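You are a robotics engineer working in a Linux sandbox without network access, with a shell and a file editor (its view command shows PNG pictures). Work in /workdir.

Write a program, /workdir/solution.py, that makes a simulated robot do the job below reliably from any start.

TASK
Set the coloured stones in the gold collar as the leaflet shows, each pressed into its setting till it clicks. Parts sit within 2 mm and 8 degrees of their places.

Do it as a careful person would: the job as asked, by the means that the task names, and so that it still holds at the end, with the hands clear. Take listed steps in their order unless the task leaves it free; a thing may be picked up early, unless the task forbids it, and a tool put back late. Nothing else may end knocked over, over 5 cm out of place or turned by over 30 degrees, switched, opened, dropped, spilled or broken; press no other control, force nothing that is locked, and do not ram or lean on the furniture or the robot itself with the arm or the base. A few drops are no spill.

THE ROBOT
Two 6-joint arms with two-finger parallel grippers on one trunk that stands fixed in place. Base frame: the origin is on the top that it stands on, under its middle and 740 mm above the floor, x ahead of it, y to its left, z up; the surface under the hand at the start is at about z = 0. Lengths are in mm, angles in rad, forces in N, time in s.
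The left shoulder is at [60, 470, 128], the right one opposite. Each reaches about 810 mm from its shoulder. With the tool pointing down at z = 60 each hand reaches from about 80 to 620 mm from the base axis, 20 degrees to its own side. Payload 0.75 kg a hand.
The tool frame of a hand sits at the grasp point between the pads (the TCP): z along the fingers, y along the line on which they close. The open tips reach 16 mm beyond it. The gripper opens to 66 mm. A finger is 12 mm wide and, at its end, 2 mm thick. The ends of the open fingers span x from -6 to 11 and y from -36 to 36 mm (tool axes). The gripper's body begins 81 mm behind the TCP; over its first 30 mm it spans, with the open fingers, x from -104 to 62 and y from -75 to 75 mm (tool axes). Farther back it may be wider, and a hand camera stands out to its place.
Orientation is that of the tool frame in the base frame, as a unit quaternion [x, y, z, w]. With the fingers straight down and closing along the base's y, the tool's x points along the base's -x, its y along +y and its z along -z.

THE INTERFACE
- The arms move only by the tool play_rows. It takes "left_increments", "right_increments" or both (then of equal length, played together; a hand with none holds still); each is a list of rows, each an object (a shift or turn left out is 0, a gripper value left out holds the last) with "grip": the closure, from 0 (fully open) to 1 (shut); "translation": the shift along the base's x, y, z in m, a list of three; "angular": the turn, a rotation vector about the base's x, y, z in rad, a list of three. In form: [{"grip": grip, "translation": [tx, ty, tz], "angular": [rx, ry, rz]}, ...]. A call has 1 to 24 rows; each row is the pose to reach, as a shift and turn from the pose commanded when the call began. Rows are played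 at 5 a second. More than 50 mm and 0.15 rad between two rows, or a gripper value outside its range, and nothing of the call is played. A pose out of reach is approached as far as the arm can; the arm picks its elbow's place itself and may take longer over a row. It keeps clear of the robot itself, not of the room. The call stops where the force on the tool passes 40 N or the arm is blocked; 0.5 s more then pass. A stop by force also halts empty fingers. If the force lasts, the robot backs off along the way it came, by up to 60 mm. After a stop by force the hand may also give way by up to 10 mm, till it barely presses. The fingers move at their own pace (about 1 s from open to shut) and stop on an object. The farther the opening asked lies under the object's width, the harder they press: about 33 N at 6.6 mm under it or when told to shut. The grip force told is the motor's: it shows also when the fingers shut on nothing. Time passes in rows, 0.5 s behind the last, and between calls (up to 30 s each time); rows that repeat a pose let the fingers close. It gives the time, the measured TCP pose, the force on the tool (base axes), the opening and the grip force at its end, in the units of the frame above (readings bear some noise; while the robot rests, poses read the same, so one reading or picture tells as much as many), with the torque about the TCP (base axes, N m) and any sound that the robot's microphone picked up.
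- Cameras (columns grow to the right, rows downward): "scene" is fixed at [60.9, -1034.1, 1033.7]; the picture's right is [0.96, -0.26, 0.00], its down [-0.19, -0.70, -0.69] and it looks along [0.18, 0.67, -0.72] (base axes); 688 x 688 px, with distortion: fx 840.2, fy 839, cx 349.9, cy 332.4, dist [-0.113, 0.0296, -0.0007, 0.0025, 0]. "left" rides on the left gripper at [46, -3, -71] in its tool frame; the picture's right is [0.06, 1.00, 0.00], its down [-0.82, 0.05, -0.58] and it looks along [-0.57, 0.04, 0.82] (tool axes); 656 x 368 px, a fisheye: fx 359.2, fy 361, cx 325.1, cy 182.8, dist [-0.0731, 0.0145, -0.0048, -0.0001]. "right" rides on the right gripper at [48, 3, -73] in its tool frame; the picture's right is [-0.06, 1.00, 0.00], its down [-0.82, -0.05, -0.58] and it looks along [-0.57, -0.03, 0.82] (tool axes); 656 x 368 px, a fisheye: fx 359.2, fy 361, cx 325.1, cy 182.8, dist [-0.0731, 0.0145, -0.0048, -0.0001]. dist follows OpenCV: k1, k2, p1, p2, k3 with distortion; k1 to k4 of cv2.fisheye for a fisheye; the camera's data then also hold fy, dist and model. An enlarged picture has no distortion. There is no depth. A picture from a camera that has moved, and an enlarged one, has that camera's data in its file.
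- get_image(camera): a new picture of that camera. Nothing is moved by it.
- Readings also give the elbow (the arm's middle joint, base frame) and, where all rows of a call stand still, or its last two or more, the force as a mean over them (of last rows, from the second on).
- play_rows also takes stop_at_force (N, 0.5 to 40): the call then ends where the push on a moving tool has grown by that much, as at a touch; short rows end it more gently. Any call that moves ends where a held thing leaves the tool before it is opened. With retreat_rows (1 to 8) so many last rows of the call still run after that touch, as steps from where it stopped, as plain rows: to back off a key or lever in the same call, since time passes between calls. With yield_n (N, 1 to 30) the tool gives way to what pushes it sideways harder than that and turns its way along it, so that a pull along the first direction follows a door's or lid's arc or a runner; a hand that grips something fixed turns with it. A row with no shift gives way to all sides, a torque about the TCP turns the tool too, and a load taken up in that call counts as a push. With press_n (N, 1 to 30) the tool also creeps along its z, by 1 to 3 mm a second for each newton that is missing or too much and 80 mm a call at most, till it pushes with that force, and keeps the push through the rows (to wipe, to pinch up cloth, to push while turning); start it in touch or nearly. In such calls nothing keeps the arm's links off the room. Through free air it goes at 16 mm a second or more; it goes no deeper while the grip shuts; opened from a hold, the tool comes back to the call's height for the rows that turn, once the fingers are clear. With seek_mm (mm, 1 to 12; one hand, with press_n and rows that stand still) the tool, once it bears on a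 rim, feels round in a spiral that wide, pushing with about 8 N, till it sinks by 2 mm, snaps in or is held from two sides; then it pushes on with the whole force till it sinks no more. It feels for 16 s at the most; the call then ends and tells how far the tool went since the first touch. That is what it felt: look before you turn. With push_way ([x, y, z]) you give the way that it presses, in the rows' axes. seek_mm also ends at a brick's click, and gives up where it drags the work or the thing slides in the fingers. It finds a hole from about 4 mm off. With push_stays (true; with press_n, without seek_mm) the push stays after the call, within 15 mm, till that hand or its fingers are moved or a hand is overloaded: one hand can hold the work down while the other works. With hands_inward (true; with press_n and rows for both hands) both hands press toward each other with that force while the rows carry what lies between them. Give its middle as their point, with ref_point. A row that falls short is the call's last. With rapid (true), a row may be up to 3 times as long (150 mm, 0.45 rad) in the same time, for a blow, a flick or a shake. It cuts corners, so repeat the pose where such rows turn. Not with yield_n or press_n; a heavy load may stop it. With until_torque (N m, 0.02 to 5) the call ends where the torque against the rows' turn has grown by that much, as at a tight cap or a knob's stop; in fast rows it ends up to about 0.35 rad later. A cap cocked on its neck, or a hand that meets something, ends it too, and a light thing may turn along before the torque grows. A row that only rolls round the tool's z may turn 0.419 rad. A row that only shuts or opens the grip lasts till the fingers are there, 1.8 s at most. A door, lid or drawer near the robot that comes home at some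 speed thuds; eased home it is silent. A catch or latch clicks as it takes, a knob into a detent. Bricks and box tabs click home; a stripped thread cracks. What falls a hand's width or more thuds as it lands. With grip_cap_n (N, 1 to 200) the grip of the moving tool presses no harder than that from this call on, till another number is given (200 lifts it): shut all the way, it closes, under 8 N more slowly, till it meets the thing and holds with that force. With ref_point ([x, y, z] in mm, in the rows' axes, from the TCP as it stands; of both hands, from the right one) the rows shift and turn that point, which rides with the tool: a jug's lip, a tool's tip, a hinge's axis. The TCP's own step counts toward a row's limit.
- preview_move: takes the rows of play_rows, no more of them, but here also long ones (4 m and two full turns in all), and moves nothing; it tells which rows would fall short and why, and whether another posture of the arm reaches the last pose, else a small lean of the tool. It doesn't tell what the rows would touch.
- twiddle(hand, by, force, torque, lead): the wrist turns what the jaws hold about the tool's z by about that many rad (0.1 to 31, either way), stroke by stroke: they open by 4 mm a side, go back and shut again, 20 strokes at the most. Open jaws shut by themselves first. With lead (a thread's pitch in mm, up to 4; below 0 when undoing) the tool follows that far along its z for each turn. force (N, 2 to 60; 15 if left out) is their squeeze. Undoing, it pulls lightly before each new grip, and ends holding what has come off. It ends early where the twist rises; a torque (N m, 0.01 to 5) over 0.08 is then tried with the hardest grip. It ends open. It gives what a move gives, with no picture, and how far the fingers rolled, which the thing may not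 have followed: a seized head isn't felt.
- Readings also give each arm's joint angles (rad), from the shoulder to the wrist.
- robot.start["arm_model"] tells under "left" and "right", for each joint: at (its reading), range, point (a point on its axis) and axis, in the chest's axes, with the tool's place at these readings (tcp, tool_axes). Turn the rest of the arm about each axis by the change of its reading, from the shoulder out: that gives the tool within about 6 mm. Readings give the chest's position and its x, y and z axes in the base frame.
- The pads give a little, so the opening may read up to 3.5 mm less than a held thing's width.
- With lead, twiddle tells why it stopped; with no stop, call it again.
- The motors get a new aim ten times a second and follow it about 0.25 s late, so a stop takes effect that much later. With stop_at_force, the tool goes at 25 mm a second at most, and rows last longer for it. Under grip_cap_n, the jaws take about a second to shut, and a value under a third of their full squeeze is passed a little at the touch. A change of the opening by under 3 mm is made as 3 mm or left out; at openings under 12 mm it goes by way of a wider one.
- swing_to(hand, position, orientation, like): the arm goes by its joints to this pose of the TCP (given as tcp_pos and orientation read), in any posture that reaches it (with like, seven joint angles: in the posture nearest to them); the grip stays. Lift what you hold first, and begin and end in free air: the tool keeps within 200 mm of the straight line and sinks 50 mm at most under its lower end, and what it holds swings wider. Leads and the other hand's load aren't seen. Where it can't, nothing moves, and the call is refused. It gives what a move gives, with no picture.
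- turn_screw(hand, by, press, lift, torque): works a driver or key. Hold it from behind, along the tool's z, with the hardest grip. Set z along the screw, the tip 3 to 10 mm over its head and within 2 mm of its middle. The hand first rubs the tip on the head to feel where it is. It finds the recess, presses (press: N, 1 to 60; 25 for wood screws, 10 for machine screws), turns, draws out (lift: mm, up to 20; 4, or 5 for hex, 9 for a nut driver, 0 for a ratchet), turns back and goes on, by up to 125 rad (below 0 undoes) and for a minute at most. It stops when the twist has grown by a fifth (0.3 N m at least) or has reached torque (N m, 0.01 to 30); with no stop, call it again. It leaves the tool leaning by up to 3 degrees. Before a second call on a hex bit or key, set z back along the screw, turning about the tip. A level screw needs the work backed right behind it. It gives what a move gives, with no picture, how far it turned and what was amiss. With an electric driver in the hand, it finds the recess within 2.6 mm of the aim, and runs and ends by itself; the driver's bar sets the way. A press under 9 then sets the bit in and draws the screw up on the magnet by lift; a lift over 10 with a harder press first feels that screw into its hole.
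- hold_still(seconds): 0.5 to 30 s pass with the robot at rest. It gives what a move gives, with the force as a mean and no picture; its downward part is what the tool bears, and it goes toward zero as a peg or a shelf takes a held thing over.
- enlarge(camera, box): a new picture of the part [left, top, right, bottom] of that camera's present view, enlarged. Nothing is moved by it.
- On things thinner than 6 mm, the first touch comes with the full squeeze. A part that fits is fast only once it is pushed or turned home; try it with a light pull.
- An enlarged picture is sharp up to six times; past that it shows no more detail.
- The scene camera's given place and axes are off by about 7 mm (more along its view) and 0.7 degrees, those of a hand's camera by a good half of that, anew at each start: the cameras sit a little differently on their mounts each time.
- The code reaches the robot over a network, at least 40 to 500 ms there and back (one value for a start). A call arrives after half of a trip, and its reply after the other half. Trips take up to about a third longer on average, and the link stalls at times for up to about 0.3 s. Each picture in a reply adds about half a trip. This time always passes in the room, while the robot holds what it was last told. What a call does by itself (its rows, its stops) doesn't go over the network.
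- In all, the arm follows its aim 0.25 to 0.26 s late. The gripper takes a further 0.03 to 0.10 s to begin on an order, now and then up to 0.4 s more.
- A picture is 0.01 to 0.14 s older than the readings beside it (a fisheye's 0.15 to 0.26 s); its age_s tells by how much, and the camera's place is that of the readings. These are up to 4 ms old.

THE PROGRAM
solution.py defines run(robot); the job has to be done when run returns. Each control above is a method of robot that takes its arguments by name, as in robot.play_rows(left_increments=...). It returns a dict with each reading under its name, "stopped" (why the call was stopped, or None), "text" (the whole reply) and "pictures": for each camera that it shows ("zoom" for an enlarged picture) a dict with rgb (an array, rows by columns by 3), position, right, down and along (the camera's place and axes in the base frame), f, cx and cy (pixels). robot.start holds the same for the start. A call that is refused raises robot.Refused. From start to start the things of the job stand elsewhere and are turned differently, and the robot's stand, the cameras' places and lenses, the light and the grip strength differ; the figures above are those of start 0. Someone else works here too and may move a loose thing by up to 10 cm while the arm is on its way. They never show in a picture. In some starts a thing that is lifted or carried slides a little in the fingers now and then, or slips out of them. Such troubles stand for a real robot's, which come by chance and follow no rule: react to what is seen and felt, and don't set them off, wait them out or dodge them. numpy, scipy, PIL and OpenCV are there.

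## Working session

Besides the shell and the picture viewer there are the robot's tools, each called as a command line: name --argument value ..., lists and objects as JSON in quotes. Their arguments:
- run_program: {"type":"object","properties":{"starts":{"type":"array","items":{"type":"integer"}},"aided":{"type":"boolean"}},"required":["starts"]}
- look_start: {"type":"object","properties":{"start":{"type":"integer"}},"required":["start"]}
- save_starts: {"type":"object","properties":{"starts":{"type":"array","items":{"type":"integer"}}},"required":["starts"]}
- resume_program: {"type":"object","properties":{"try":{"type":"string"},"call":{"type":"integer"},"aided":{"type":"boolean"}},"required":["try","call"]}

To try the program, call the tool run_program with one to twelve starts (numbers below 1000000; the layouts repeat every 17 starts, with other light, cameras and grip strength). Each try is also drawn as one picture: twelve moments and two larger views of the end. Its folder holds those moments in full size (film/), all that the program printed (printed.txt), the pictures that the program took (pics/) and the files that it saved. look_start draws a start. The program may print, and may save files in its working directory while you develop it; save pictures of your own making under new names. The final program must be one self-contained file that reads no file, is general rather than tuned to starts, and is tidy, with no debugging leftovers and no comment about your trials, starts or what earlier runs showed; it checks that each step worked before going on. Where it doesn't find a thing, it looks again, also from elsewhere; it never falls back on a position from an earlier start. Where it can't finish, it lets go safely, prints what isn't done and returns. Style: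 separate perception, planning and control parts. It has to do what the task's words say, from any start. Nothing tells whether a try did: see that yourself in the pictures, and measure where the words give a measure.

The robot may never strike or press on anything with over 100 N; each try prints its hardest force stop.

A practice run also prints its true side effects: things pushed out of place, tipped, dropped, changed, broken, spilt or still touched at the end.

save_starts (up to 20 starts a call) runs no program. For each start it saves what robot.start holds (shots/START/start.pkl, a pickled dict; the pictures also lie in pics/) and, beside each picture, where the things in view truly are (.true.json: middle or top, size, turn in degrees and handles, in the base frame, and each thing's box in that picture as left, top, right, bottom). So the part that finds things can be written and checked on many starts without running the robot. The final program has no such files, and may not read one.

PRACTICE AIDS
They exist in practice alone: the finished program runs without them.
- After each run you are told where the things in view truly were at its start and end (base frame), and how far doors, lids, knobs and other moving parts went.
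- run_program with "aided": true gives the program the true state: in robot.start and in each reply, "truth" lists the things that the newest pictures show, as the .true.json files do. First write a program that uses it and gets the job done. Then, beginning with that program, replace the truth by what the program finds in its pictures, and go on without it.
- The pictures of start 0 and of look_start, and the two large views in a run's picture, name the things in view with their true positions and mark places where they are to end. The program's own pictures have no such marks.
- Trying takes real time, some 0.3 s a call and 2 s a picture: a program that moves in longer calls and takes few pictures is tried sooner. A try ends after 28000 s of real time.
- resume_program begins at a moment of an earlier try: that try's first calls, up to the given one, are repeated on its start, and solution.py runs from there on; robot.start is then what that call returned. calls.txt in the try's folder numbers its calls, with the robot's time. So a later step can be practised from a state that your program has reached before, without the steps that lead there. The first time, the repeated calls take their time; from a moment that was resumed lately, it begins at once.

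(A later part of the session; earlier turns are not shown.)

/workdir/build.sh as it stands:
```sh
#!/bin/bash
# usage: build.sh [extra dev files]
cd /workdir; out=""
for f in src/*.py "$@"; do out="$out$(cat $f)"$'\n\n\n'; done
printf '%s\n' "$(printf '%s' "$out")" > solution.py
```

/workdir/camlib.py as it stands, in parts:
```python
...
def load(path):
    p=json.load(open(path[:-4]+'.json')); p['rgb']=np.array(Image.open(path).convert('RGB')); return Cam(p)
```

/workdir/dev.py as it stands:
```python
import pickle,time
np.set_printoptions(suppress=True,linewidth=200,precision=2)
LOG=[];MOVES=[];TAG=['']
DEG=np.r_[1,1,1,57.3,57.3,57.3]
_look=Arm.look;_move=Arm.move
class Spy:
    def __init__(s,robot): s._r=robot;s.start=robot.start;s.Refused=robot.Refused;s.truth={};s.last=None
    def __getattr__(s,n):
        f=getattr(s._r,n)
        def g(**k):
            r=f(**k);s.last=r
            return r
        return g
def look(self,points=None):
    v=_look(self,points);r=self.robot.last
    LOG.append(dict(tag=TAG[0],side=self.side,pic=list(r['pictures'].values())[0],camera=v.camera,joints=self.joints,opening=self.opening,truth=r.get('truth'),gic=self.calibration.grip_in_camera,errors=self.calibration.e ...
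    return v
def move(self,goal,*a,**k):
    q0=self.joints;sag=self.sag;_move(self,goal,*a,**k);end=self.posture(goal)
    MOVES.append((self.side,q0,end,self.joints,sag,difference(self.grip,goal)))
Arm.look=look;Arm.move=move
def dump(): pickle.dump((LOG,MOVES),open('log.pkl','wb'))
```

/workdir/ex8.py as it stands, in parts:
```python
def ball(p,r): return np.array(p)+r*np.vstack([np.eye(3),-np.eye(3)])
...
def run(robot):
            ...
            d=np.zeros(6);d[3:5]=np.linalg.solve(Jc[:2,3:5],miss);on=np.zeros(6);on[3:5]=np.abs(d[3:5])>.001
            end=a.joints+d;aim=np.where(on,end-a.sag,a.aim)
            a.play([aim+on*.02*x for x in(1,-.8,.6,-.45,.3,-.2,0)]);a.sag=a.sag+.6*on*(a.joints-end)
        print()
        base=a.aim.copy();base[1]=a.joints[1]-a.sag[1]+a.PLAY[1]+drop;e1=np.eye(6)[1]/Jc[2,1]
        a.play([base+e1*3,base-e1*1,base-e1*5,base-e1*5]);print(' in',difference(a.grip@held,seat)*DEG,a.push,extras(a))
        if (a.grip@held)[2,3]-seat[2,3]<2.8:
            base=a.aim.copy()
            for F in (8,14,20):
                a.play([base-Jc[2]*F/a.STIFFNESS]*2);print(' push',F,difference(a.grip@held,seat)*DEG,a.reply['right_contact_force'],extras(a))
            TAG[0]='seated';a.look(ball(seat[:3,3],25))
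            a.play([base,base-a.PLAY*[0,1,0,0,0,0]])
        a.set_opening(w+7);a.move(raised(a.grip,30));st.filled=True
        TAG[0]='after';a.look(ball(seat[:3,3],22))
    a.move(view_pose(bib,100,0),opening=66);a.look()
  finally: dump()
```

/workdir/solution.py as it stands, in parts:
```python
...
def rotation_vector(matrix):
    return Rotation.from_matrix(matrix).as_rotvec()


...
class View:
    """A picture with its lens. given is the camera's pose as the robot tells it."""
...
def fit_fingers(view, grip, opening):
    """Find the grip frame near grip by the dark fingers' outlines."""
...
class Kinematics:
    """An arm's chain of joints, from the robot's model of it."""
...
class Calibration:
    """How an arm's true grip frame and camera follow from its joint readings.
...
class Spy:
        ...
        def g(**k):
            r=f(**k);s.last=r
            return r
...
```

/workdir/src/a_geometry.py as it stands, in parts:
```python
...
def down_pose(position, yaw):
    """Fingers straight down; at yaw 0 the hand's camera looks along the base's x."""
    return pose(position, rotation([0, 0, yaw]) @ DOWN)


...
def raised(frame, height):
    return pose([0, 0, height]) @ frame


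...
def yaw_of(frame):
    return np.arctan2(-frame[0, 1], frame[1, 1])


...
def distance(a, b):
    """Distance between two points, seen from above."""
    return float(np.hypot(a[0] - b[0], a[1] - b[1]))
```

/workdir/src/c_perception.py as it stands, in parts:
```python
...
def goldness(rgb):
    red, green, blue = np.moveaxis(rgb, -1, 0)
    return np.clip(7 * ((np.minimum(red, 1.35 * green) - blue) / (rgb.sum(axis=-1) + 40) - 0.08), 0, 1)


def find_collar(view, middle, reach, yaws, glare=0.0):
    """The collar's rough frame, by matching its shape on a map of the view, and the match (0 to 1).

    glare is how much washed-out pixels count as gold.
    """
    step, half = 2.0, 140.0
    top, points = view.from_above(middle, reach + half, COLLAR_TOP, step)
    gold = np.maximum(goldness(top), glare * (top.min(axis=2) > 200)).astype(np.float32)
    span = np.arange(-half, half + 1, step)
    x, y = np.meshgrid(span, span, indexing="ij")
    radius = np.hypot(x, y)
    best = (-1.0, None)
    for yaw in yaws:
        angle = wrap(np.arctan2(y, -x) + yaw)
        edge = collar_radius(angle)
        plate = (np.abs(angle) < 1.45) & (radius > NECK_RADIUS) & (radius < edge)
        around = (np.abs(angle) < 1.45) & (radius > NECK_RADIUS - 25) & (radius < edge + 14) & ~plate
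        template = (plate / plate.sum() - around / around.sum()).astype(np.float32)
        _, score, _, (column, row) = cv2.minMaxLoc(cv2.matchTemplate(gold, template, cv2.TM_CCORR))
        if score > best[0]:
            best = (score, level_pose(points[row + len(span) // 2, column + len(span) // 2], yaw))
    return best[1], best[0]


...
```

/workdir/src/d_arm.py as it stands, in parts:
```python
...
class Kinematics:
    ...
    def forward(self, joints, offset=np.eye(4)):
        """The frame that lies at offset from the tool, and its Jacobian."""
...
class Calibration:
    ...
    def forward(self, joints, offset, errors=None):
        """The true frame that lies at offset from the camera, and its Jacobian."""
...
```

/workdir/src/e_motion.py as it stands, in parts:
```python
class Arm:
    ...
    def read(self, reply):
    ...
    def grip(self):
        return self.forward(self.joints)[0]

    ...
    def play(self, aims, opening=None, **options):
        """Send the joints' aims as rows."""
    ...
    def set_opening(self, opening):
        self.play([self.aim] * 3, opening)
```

View /workdir/tmp/m.png

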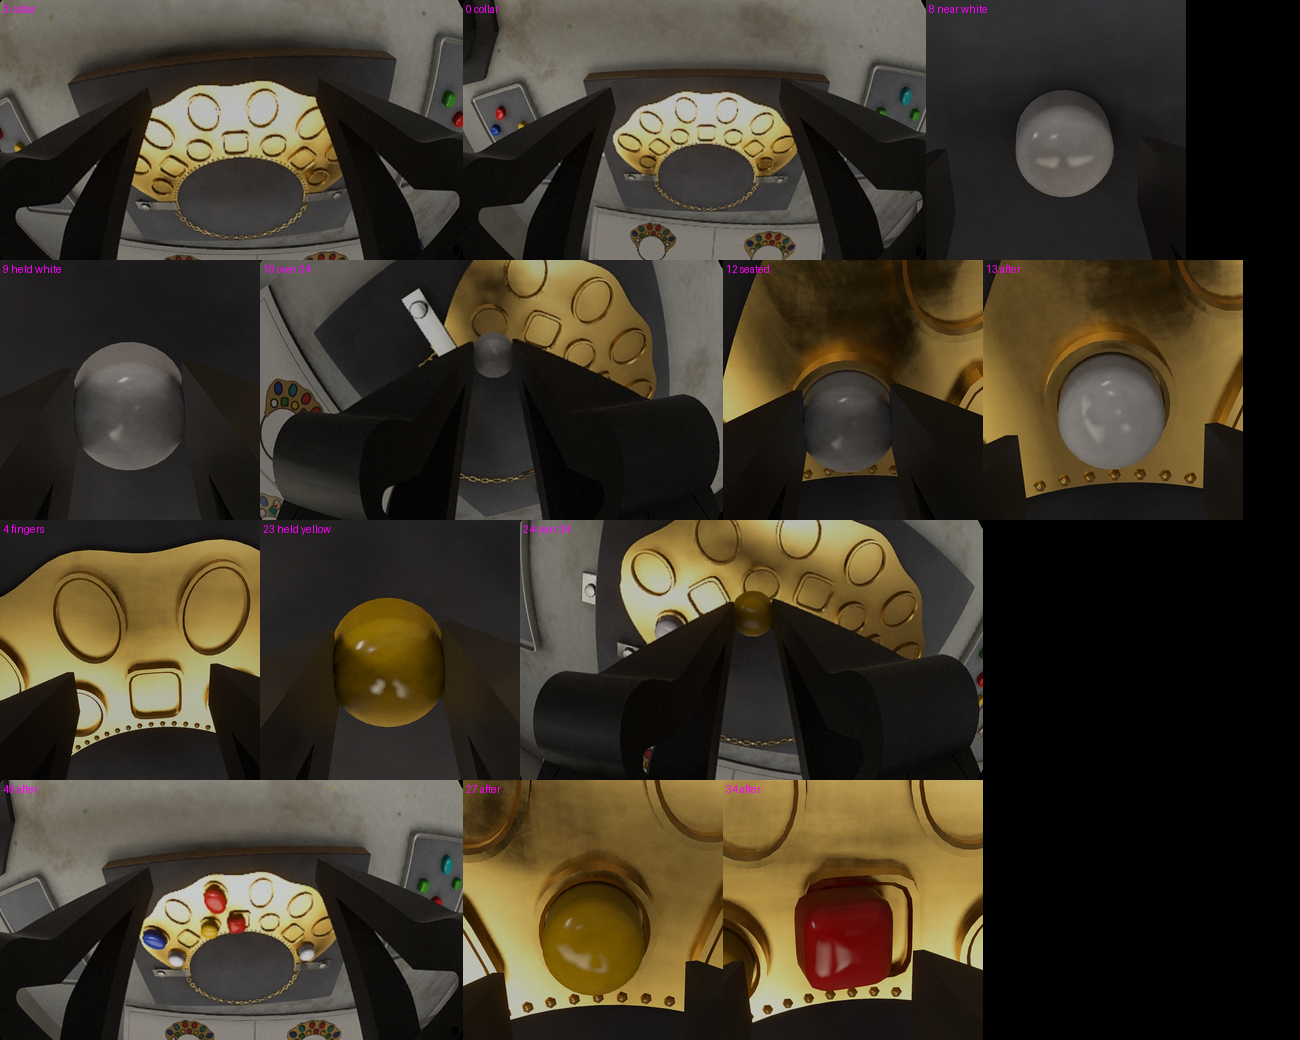

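```bash
cd /workdir && python - <<'E'
p='/workdir/src/c_perception.py'; s=open(p).read()
s=s.replace("gold = np.maximum(goldness(top), glare * (top.min(axis=2) > 200)).astype(np.float32)","gold = np.maximum(goldness(top), glare * np.clip((top[..., 0] - 185) / 40, 0, 1)).astype(np.float32)")
open(p,'w').write(s)
p='/workdir/dev.py'; s=open(p).read()
s=s.replace("r=f(**k);s.last=r\n","""r=f(**k);s.last=r
            odd=[l for l in r['text'].split('\\n') if not l.startswith(('left','right','chest','time','truth')) and n not in('enlarge','get_image')]
            if odd: print('   TEXT',[o[:200] for o in odd],[x for x in r if not x.startswith(('left','right','chest')) and x not in('text','truth','pictures','time','stopped')])
""")
open(p,'w').write(s)
p='/workdir/ex8.py'; s=open(p).read()
s=s.replace("for F in (8,14,20):","for F in ((8,14,20,25,30) if len(filled)%2==0 else ()):")
s=s.replace("        TAG[0]='after';a.look(ball(seat[:3,3],22))\n","""        TAG[0]='after';a.look(ball(seat[:3,3],22));tr=lambda:print('  truth',[(t['centre'],t['foot_top_z'],t['tilt']) for t in robot.last['truth'] if t['name'].endswith('stone') and distance(t['centre'],seat[:3,3])<18]);tr()
        a.set_opening(0);a.move(down_pose(seat[:3,3]+[0,0,15],yaw_of(seat)));a.move(down_pose(seat[:3,3]+[0,0,11],yaw_of(seat)))
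        base=a.aim+a.PLAY*[0,1,0,0,0,0];Jc=a.forward(a.joints)[1]
        for F in (0,5,10,15,20,25,30):
            a.play([base-Jc[2]*F/a.STIFFNESS]*2);print(' press',F,(a.grip[:3,3]-seat[:3,3]),a.reply['right_contact_force'])
            if a.push>31: break
        a.play([base]);a.move(raised(a.grip,30),opening=30);a.look(ball(seat[:3,3],22));tr()
        if len(filled)==2: break
""")
open(p,'w').write(s)
E
./build.sh dev.py ex8.py
```

```text
(no output)
```

run_program --starts '[3]' --aided true

```text
start 3: the program ran to its end; ended at 170 s after 134 calls; force stops 0; side effects: none; picture: runs/012_start3/film.png
truly, at the start (base frame, mm): white round stone middle [301.0, -368.0, 10.0], turned -76.0 degrees; green square stone middle [214.0, 180.0, 10.0], turned 92.0 degrees; yellow round stone middle [272.0, 182.0, 10.0], turned 30.0 degrees; red square stone middle [333.0, -405.0, 10.0], turned -42.0 degrees; yellow round stone middle [244.0, -374.0, 10.0], turned -6.0 degrees; green square stone middle [217.0, 102.0, 10.0], turned 88.0 degrees; white round stone middle [309.0, -446.0, 10.0], turned 77.0 degrees; blue oval stone middle [275.0, 104.0, 10.0], turned 64.0 degrees; teal oval stone middle [302.0, 145.0, 10.0], turned -17.0 degrees; red oval stone middle [245.0, 142.0, 10.0], turned 1.0 degrees; red oval stone middle [219.0, -415.0, 10.0], turned 37.0 degrees; teal oval stone middle [188.0, 140.0, 10.0], turned -77.0 degrees; blue oval stone middle [251.0, -451.0, 10.0], turned 15.0 degrees; stone tray middle [276.0, -410.0, 6.0], turned -85.0 degrees; leaflet middle [554.0, 610.0, 133.0], turned -90.0 degrees; white ladybird earring middle [409.0, 397.0, 5.0], turned -48.0 degrees
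truly, at the end (base frame, mm): white round stone middle [284.0, -189.0, 27.0], turned -10.0 degrees; green square stone middle [214.0, 180.0, 10.0], turned 92.0 degrees; yellow round stone middle [272.0, 182.0, 10.0], turned 30.0 degrees; red square stone middle [333.0, -405.0, 10.0], turned -42.0 degrees; yellow round stone middle [245.0, -148.0, 27.0], turned 14.0 degrees; green square stone middle [217.0, 102.0, 10.0], turned 88.0 degrees; white round stone middle [284.0, -51.0, 27.0], turned 12.0 degrees; blue oval stone middle [275.0, 104.0, 10.0], turned 64.0 degrees; teal oval stone middle [302.0, 145.0, 10.0], turned -17.0 degrees; red oval stone middle [245.0, 142.0, 10.0], turned 1.0 degrees; red oval stone middle [219.0, -415.0, 10.0], turned 37.0 degrees; teal oval stone middle [188.0, 140.0, 10.0], turned -77.0 degrees; blue oval stone middle [251.0, -451.0, 10.0], turned 15.0 degrees; leaflet middle [554.0, 610.0, 133.0], turned -90.0 degrees; white ladybird earring middle [409.0, 397.0, 5.0], turned -48.0 degrees; red ladybird earring middle [344.0, 396.0, 5.0], turned -132.0 degrees
 25 [-0.39 -0.14 11.28] [3.9, 5.2, 30.9]
 press 30 [-0.38 -0.02 11.17] [4.4, 5.1, 35.1]
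  truth [([284.0, -189.0, 27.0], [21.0, 33.0], 0)]
== white round stone at +66 degrees
 hover [ 304.13 -444.58    2.82] near [ 304.46 -444.37    2.98] 0.06 0.17
 grasp [0.43 1.06 4.27] [0.54 1.07 4.47] 14.5 33.3 {}
 held [0.54 0.   4.47] fit [ 0.22 -0.06  4.65] -0.0 37 1.0 [0.05 0.09 0.18]
 over 34 [ 0.16 -1.3  -0.44 -0.41  0.02  0.01] 229 0.74 [0.06 0.08 0.3 ]
 over 12 [-0.31 -0.8  -0.27 -0.44 -0.01  0.1 ] 196 0.77 [0.07 0.07 0.3 ]
  miss [-0.83  1.37] 7.2  miss [-0.28 -0.42] 7.3  miss [-0.06  0.34] 7.4
 in [ 0.94 -0.84  1.91 -0.32  0.27 -0.14] 4.2 {}
  truth [([284.0, -52.0, 28.0], [22.0, 34.0], 0)]
 press 0 [ 0.42  0.3  13.21] [-2.8, -6.4, 0.7]
 press 5 [ 0.42  0.25 12.82] [0.3, -0.2, 5.6]
 press 10 [ 0.33  0.26 12.82] [0.5, 1.5, 10.3]
 press 15 [ 0.36  0.17 12.53] [1.7, 4.9, 16.9]
 press 20 [ 0.15  0.04 12.33] [0.1, 3.1, 16.2]
   TEXT ['heard: snap'] ['heard']
 press 25 [ 0.03 -0.2  11.44] [3.4, 8.0, 21.3]
 press 30 [-0.16 -0.2  11.34] [3.1, 8.0, 24.3]
  truth [([284.0, -51.0, 27.0], [21.0, 33.0], 0)]
== yellow round stone at -22 degrees
 hover [ 239.13 -372.41    4.01] near [ 239.37 -372.14    3.78] 0.02 0.05
 grasp [-0.96 -0.79  3.76] [-0.56 -0.89  3.96] 14.3 32.7 {}
 held [-0.56  0.    3.96] fit [-1.13 -0.16  4.09] -0.0 37 1.0 [0.09 0.05 0.18]
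 over 34 [-0.17 -1.28 -0.19  0.15  0.01  0.08] 352 0.82 [0.03 0.04 0.07]
 over 12 [-0.45 -1.27  0.06  0.12 -0.04  0.11] 299 0.76 [0.03 0.04 0.05]
  miss [0.19 1.36] 8.7  miss [-0.34  0.44] 8.6  miss [0.56 0.36] 8.7  miss [0.41 0.4 ] 8.8  miss [ 0.14 -0.54] 9.1  miss [ 0.18 -0.06] 9.2
 in [ 0.08 -0.29  1.94 -0.37  0.21  0.11] 5.4 {}
 push 8 [ 0.08 -0.08  1.74 -0.37  0.21  0.  ] [-0.7, -1.7, 12.7] {}
 push 14 [ 0.1  -0.12  1.66 -0.48  0.18  0.  ] [1.3, 0.7, 15.4] {}
 push 20 [ 0.24 -0.1   1.36 -0.46  0.07  0.  ] [3.9, 7.6, 22.0] {}
 push 25 [ 0.14 -0.22  1.06 -0.46  0.07  0.23] [4.5, 10.1, 21.5] {}
 push 30 [ 0.03 -0.12  0.66 -0.46  0.07  0.23] [3.2, 9.8, 23.4] {}
  truth [([245.0, -148.0, 28.0], [22.0, 34.0], 0)]
 press 0 [ 0.54 -0.28 12.93] [-3.6, -6.6, 4.6]
 press 5 [ 0.68 -0.16 12.92] [-2.0, -4.7, 8.5]
 press 10 [ 0.57 -0.16 12.72] [-1.0, -1.7, 12.4]
 press 15 [ 0.69 -0.59 12.44] [-2.4, -2.7, 14.4]
   TEXT ['heard: snap'] ['heard']
 press 20 [ 0.57 -0.3  11.35] [-0.3, 1.6, 20.5]
 press 25 [ 0.57 -0.3  11.25] [1.0, 1.1, 23.7]
 press 30 [ 0.45 -0.18 11.23] [5.3, 9.7, 34.8]
  truth [([245.0, -148.0, 27.0], [21.0, 33.0], 0)]
```

```bash
cd /workdir && head -48 runs/012_start3/printed.txt | cut -c1-200
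```

```text
 collar 0.42 miss [-8.45  4.24  3.75  2.16  1.87 -2.94] 568 0.71
 collar 0.71 miss [-2.66 -3.07 -0.9  -0.26  0.24  0.11] 567 0.73
 collar 0.71 miss [ 0.28 -1.66 -0.79  0.06  0.12 -0.03] 596 0.78
 collar 0.39 miss [-0.03  0.06 -0.1   0.07 -0.08 -0.  ] 451 0.69
fingers [ 4.58  2.39 13.1 ] 0.58
[('red', 'oval', array([ 218., -413.,    8.]), 0.09), ('red', 'square', array([ 334., -401.,    6.]), 0.03), ('yellow', 'round', array([ 241., -371.,   10.]), 0.06), ('blue', 'oval', array([ 251., -45
== white round stone at -66 degrees
 hover [ 296.95 -366.82    2.53] near [ 297.03 -366.43    2.95] 0.31 0.27
 grasp [0.72 0.5  3.76] [0.9  0.97 3.77] 14.5 34.1 {}
 held [0.9  0.   3.77] fit [ 0.72 -0.08  3.64] -0.1 36 0.97 [0.05 0.09 0.18]
 over 34 [ 0.01 -1.65 -0.71  0.27  0.48  0.07] 243 0.75 [0.05 0.07 0.24]
 over 12 [-0.33 -1.54 -0.28  0.35  0.34  0.04] 198 0.71 [0.05 0.07 0.22]
  miss [1.5  1.35] 8.1  miss [-0.28 -0.39] 8.1  miss [-0.18 -0.29] 8.1
 in [ 0.11 -0.15  1.83 -0.21  0.11  0.16] 6.8 {}
 push 8 [ 0.22 -0.2   1.75 -0.37  0.14  0.16] [-3.8, -2.7, 13.6] {}
 push 14 [ 0.13 -0.21  1.46 -0.37  0.15  0.31] [0.4, 1.0, 18.7] {}
   TEXT ['heard: snap'] ['heard']
 push 20 [-0.12 -0.09  0.24 -0.27  0.22  0.42] [2.0, 3.0, 21.9] {'heard': 'snap'}
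 push 25 [-0.18 -0.1   0.06 -0.33  0.31  0.07] [3.4, 4.7, 23.1] {}
 push 30 [-0.32 -0.31 -0.33 -0.36  0.15  0.07] [3.2, 5.4, 24.6] {}
  truth [([284.0, -189.0, 27.0], [21.0, 33.0], 0)]
 press 0 [-0.29 -0.44 11.48] [-1.7, -2.7, 9.8]
 press 5 [-0.29 -0.44 11.48] [0.1, 0.0, 12.5]
 press 10 [-0.29 -0.34 11.38] [-1.4, -1.2, 16.0]
 press 15 [-0.39 -0.34 11.38] [0.2, -0.4, 22.2]
 press 20 [-0.39 -0.24 11.28] [1.6, 3.4, 28.8]
 press 25 [-0.39 -0.14 11.28] [3.9, 5.2, 30.9]
 press 30 [-0.38 -0.02 11.17] [4.4, 5.1, 35.1]
  truth [([284.0, -189.0, 27.0], [21.0, 33.0], 0)]
== white round stone at +66 degrees
 hover [ 304.13 -444.58    2.82] near [ 304.46 -444.37    2.98] 0.06 0.17
 grasp [0.43 1.06 4.27] [0.54 1.07 4.47] 14.5 33.3 {}
 held [0.54 0.   4.47] fit [ 0.22 -0.06  4.65] -0.0 37 1.0 [0.05 0.09 0.18]
 over 34 [ 0.16 -1.3  -0.44 -0.41  0.02  0.01] 229 0.74 [0.06 0.08 0.3 ]
 over 12 [-0.31 -0.8  -0.27 -0.44 -0.01  0.1 ] 196 0.77 [0.07 0.07 0.3 ]
  miss [-0.83  1.37] 7.2  miss [-0.28 -0.42] 7.3  miss [-0.06  0.34] 7.4
 in [ 0.94 -0.84  1.91 -0.32  0.27 -0.14] 4.2 {}
  truth [([284.0, -52.0, 28.0], [22.0, 34.0], 0)]
 press 0 [ 0.42  0.3  13.21] [-2.8, -6.4, 0.7]
 press 5 [ 0.42  0.25 12.82] [0.3, -0.2, 5.6]
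 press 10 [ 0.33  0.26 12.82] [0.5, 1.5, 10.3]
 press 15 [ 0.36  0.17 12.53] [1.7, 4.9, 16.9]
 press 20 [ 0.15  0.04 12.33] [0.1, 3.1, 16.2]
   TEXT ['heard: snap'] ['heard']
 press 25 [ 0.03 -0.2  11.44] [3.4, 8.0, 21.3]
 press 30 [-0.16 -0.2  11.34] [3.1, 8.0, 24.3]
  truth [([284.0, -51.0, 27.0], [21.0, 33.0], 0)]
== yellow round stone at -22 degrees
```

```bash
cd /workdir && ./build.sh && cat > tmp/t6.py <<'E'
exec(open('/workdir/solution.py').read())
import pickle,time
np.set_printoptions(suppress=True,linewidth=200,precision=2)
for run,s,side,idx,z in (('010_start2',2,'right',(1,2,3,4,5),0),('010_start2',2,'left',(22,23),21),('012_start3',3,'right',(0,1,2,3,5),4)):
    L,M=pickle.load(open(f'runs/{run}/log.pkl','rb'));st=pickle.load(open(f'shots/{s}/start.pkl','rb'))
    K=Kinematics(st,side);C=Calibration(K,View(st['pictures'][side]).given);mx=None
    def ff(v,op):
        v.camera=np.eye(4);f=fit_fingers(v,C.grip_in_camera,op);g=C.mount@f.frame
        return f'{g[:3,3]} {np.degrees(rotation_vector(g[:3,:3]))} {f.share:.2f}'
    print(run,side,'zoom',ff(View(L[z]['pic']),L[z]['opening']),'start',ff(View(st['pictures'][side]),st[side+'_opening']))
    for i in idx:
        v=View(L[i]['pic']);a=ff(v,L[i]['opening']);mx=v.rgb if mx is None else np.maximum(mx,v.rgb);v.rgb=mx
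        print('  ',i,L[i]['opening'],a,'| max',ff(v,L[i]['opening']))
E
python tmp/t6.py
```

```text
010_start2 right zoom [-0.06 -4.4  16.33] [-0.01 -0.04  0.03] 0.45 start [-0.39 -5.01 17.34] [ 0.16 -0.04 -0.2 ] 0.94
   1 65.9 [-0.28 -4.96 17.34] [ 0.21 -0.03 -0.31] 0.90 | max [-0.28 -4.96 17.34] [ 0.21 -0.03 -0.31] 0.90
   2 65.9 [-0.34 -5.05 17.26] [ 0.19 -0.03 -0.22] 0.92 | max [-0.37 -5.08 17.28] [ 0.2  -0.03 -0.28] 0.92
   3 65.9 [-0.36 -5.02 17.23] [ 0.19 -0.04 -0.25] 0.98 | max [-0.36 -5.05 17.27] [ 0.19 -0.04 -0.26] 0.94
   4 65.9 [-0.85 -4.64 11.9 ] [ 0.05 -0.   -0.05] 0.38 | max [-0.35 -5.06 17.29] [ 0.18 -0.04 -0.26] 0.94
   5 65.9 [-0.35 -5.04 17.2 ] [ 0.19 -0.04 -0.27] 0.94 | max [-0.35 -5.06 17.26] [ 0.18 -0.04 -0.25] 0.94
010_start2 left zoom [ 8.41  0.91 17.61] [-0.17  0.01  0.25] 0.64 start [ 8.74  0.65 16.72] [-0.15  0.02  0.17] 1.00
   22 65.9 [ 8.72  0.55 16.86] [-0.1   0.03  0.07] 0.93 | max [ 8.72  0.55 16.86] [-0.1   0.03  0.07] 0.93
   23 65.9 [ 8.79  0.64 16.54] [-0.13  0.04  0.12] 0.93 | max [ 8.79  0.64 16.55] [-0.13  0.04  0.13] 0.94
012_start3 right zoom [ 4.58  2.39 13.1 ] [ 0.06 -0.07 -0.08] 0.58 start [ 4.96  2.3  12.39] [-0.   -0.02 -0.03] 1.00
   0 66.0 [ 4.9   2.27 12.64] [ 0.03 -0.01 -0.09] 0.92 | max [ 4.9   2.27 12.64] [ 0.03 -0.01 -0.09] 0.92
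   1 66.0 [ 4.92  2.27 12.29] [ 0.05 -0.01 -0.1 ] 0.98 | max [ 4.91  2.25 12.34] [ 0.05 -0.03 -0.09] 0.98
   2 66.0 [ 4.89  2.28 12.33] [-0.03 -0.04 -0.03] 0.99 | max [ 4.92  2.28 12.22] [ 0.02 -0.03 -0.05] 1.00
   3 66.0 [ 5.08  2.27 12.22] [ 0.   -0.   -0.02] 0.65 | max [ 4.96  2.29 12.15] [ 0.02 -0.03 -0.05] 1.00
   5 66.0 [ 4.98  2.24 12.23] [ 0.03 -0.02 -0.13] 0.98 | max [ 4.96  2.29 12.15] [ 0.02 -0.03 -0.05] 1.00
```

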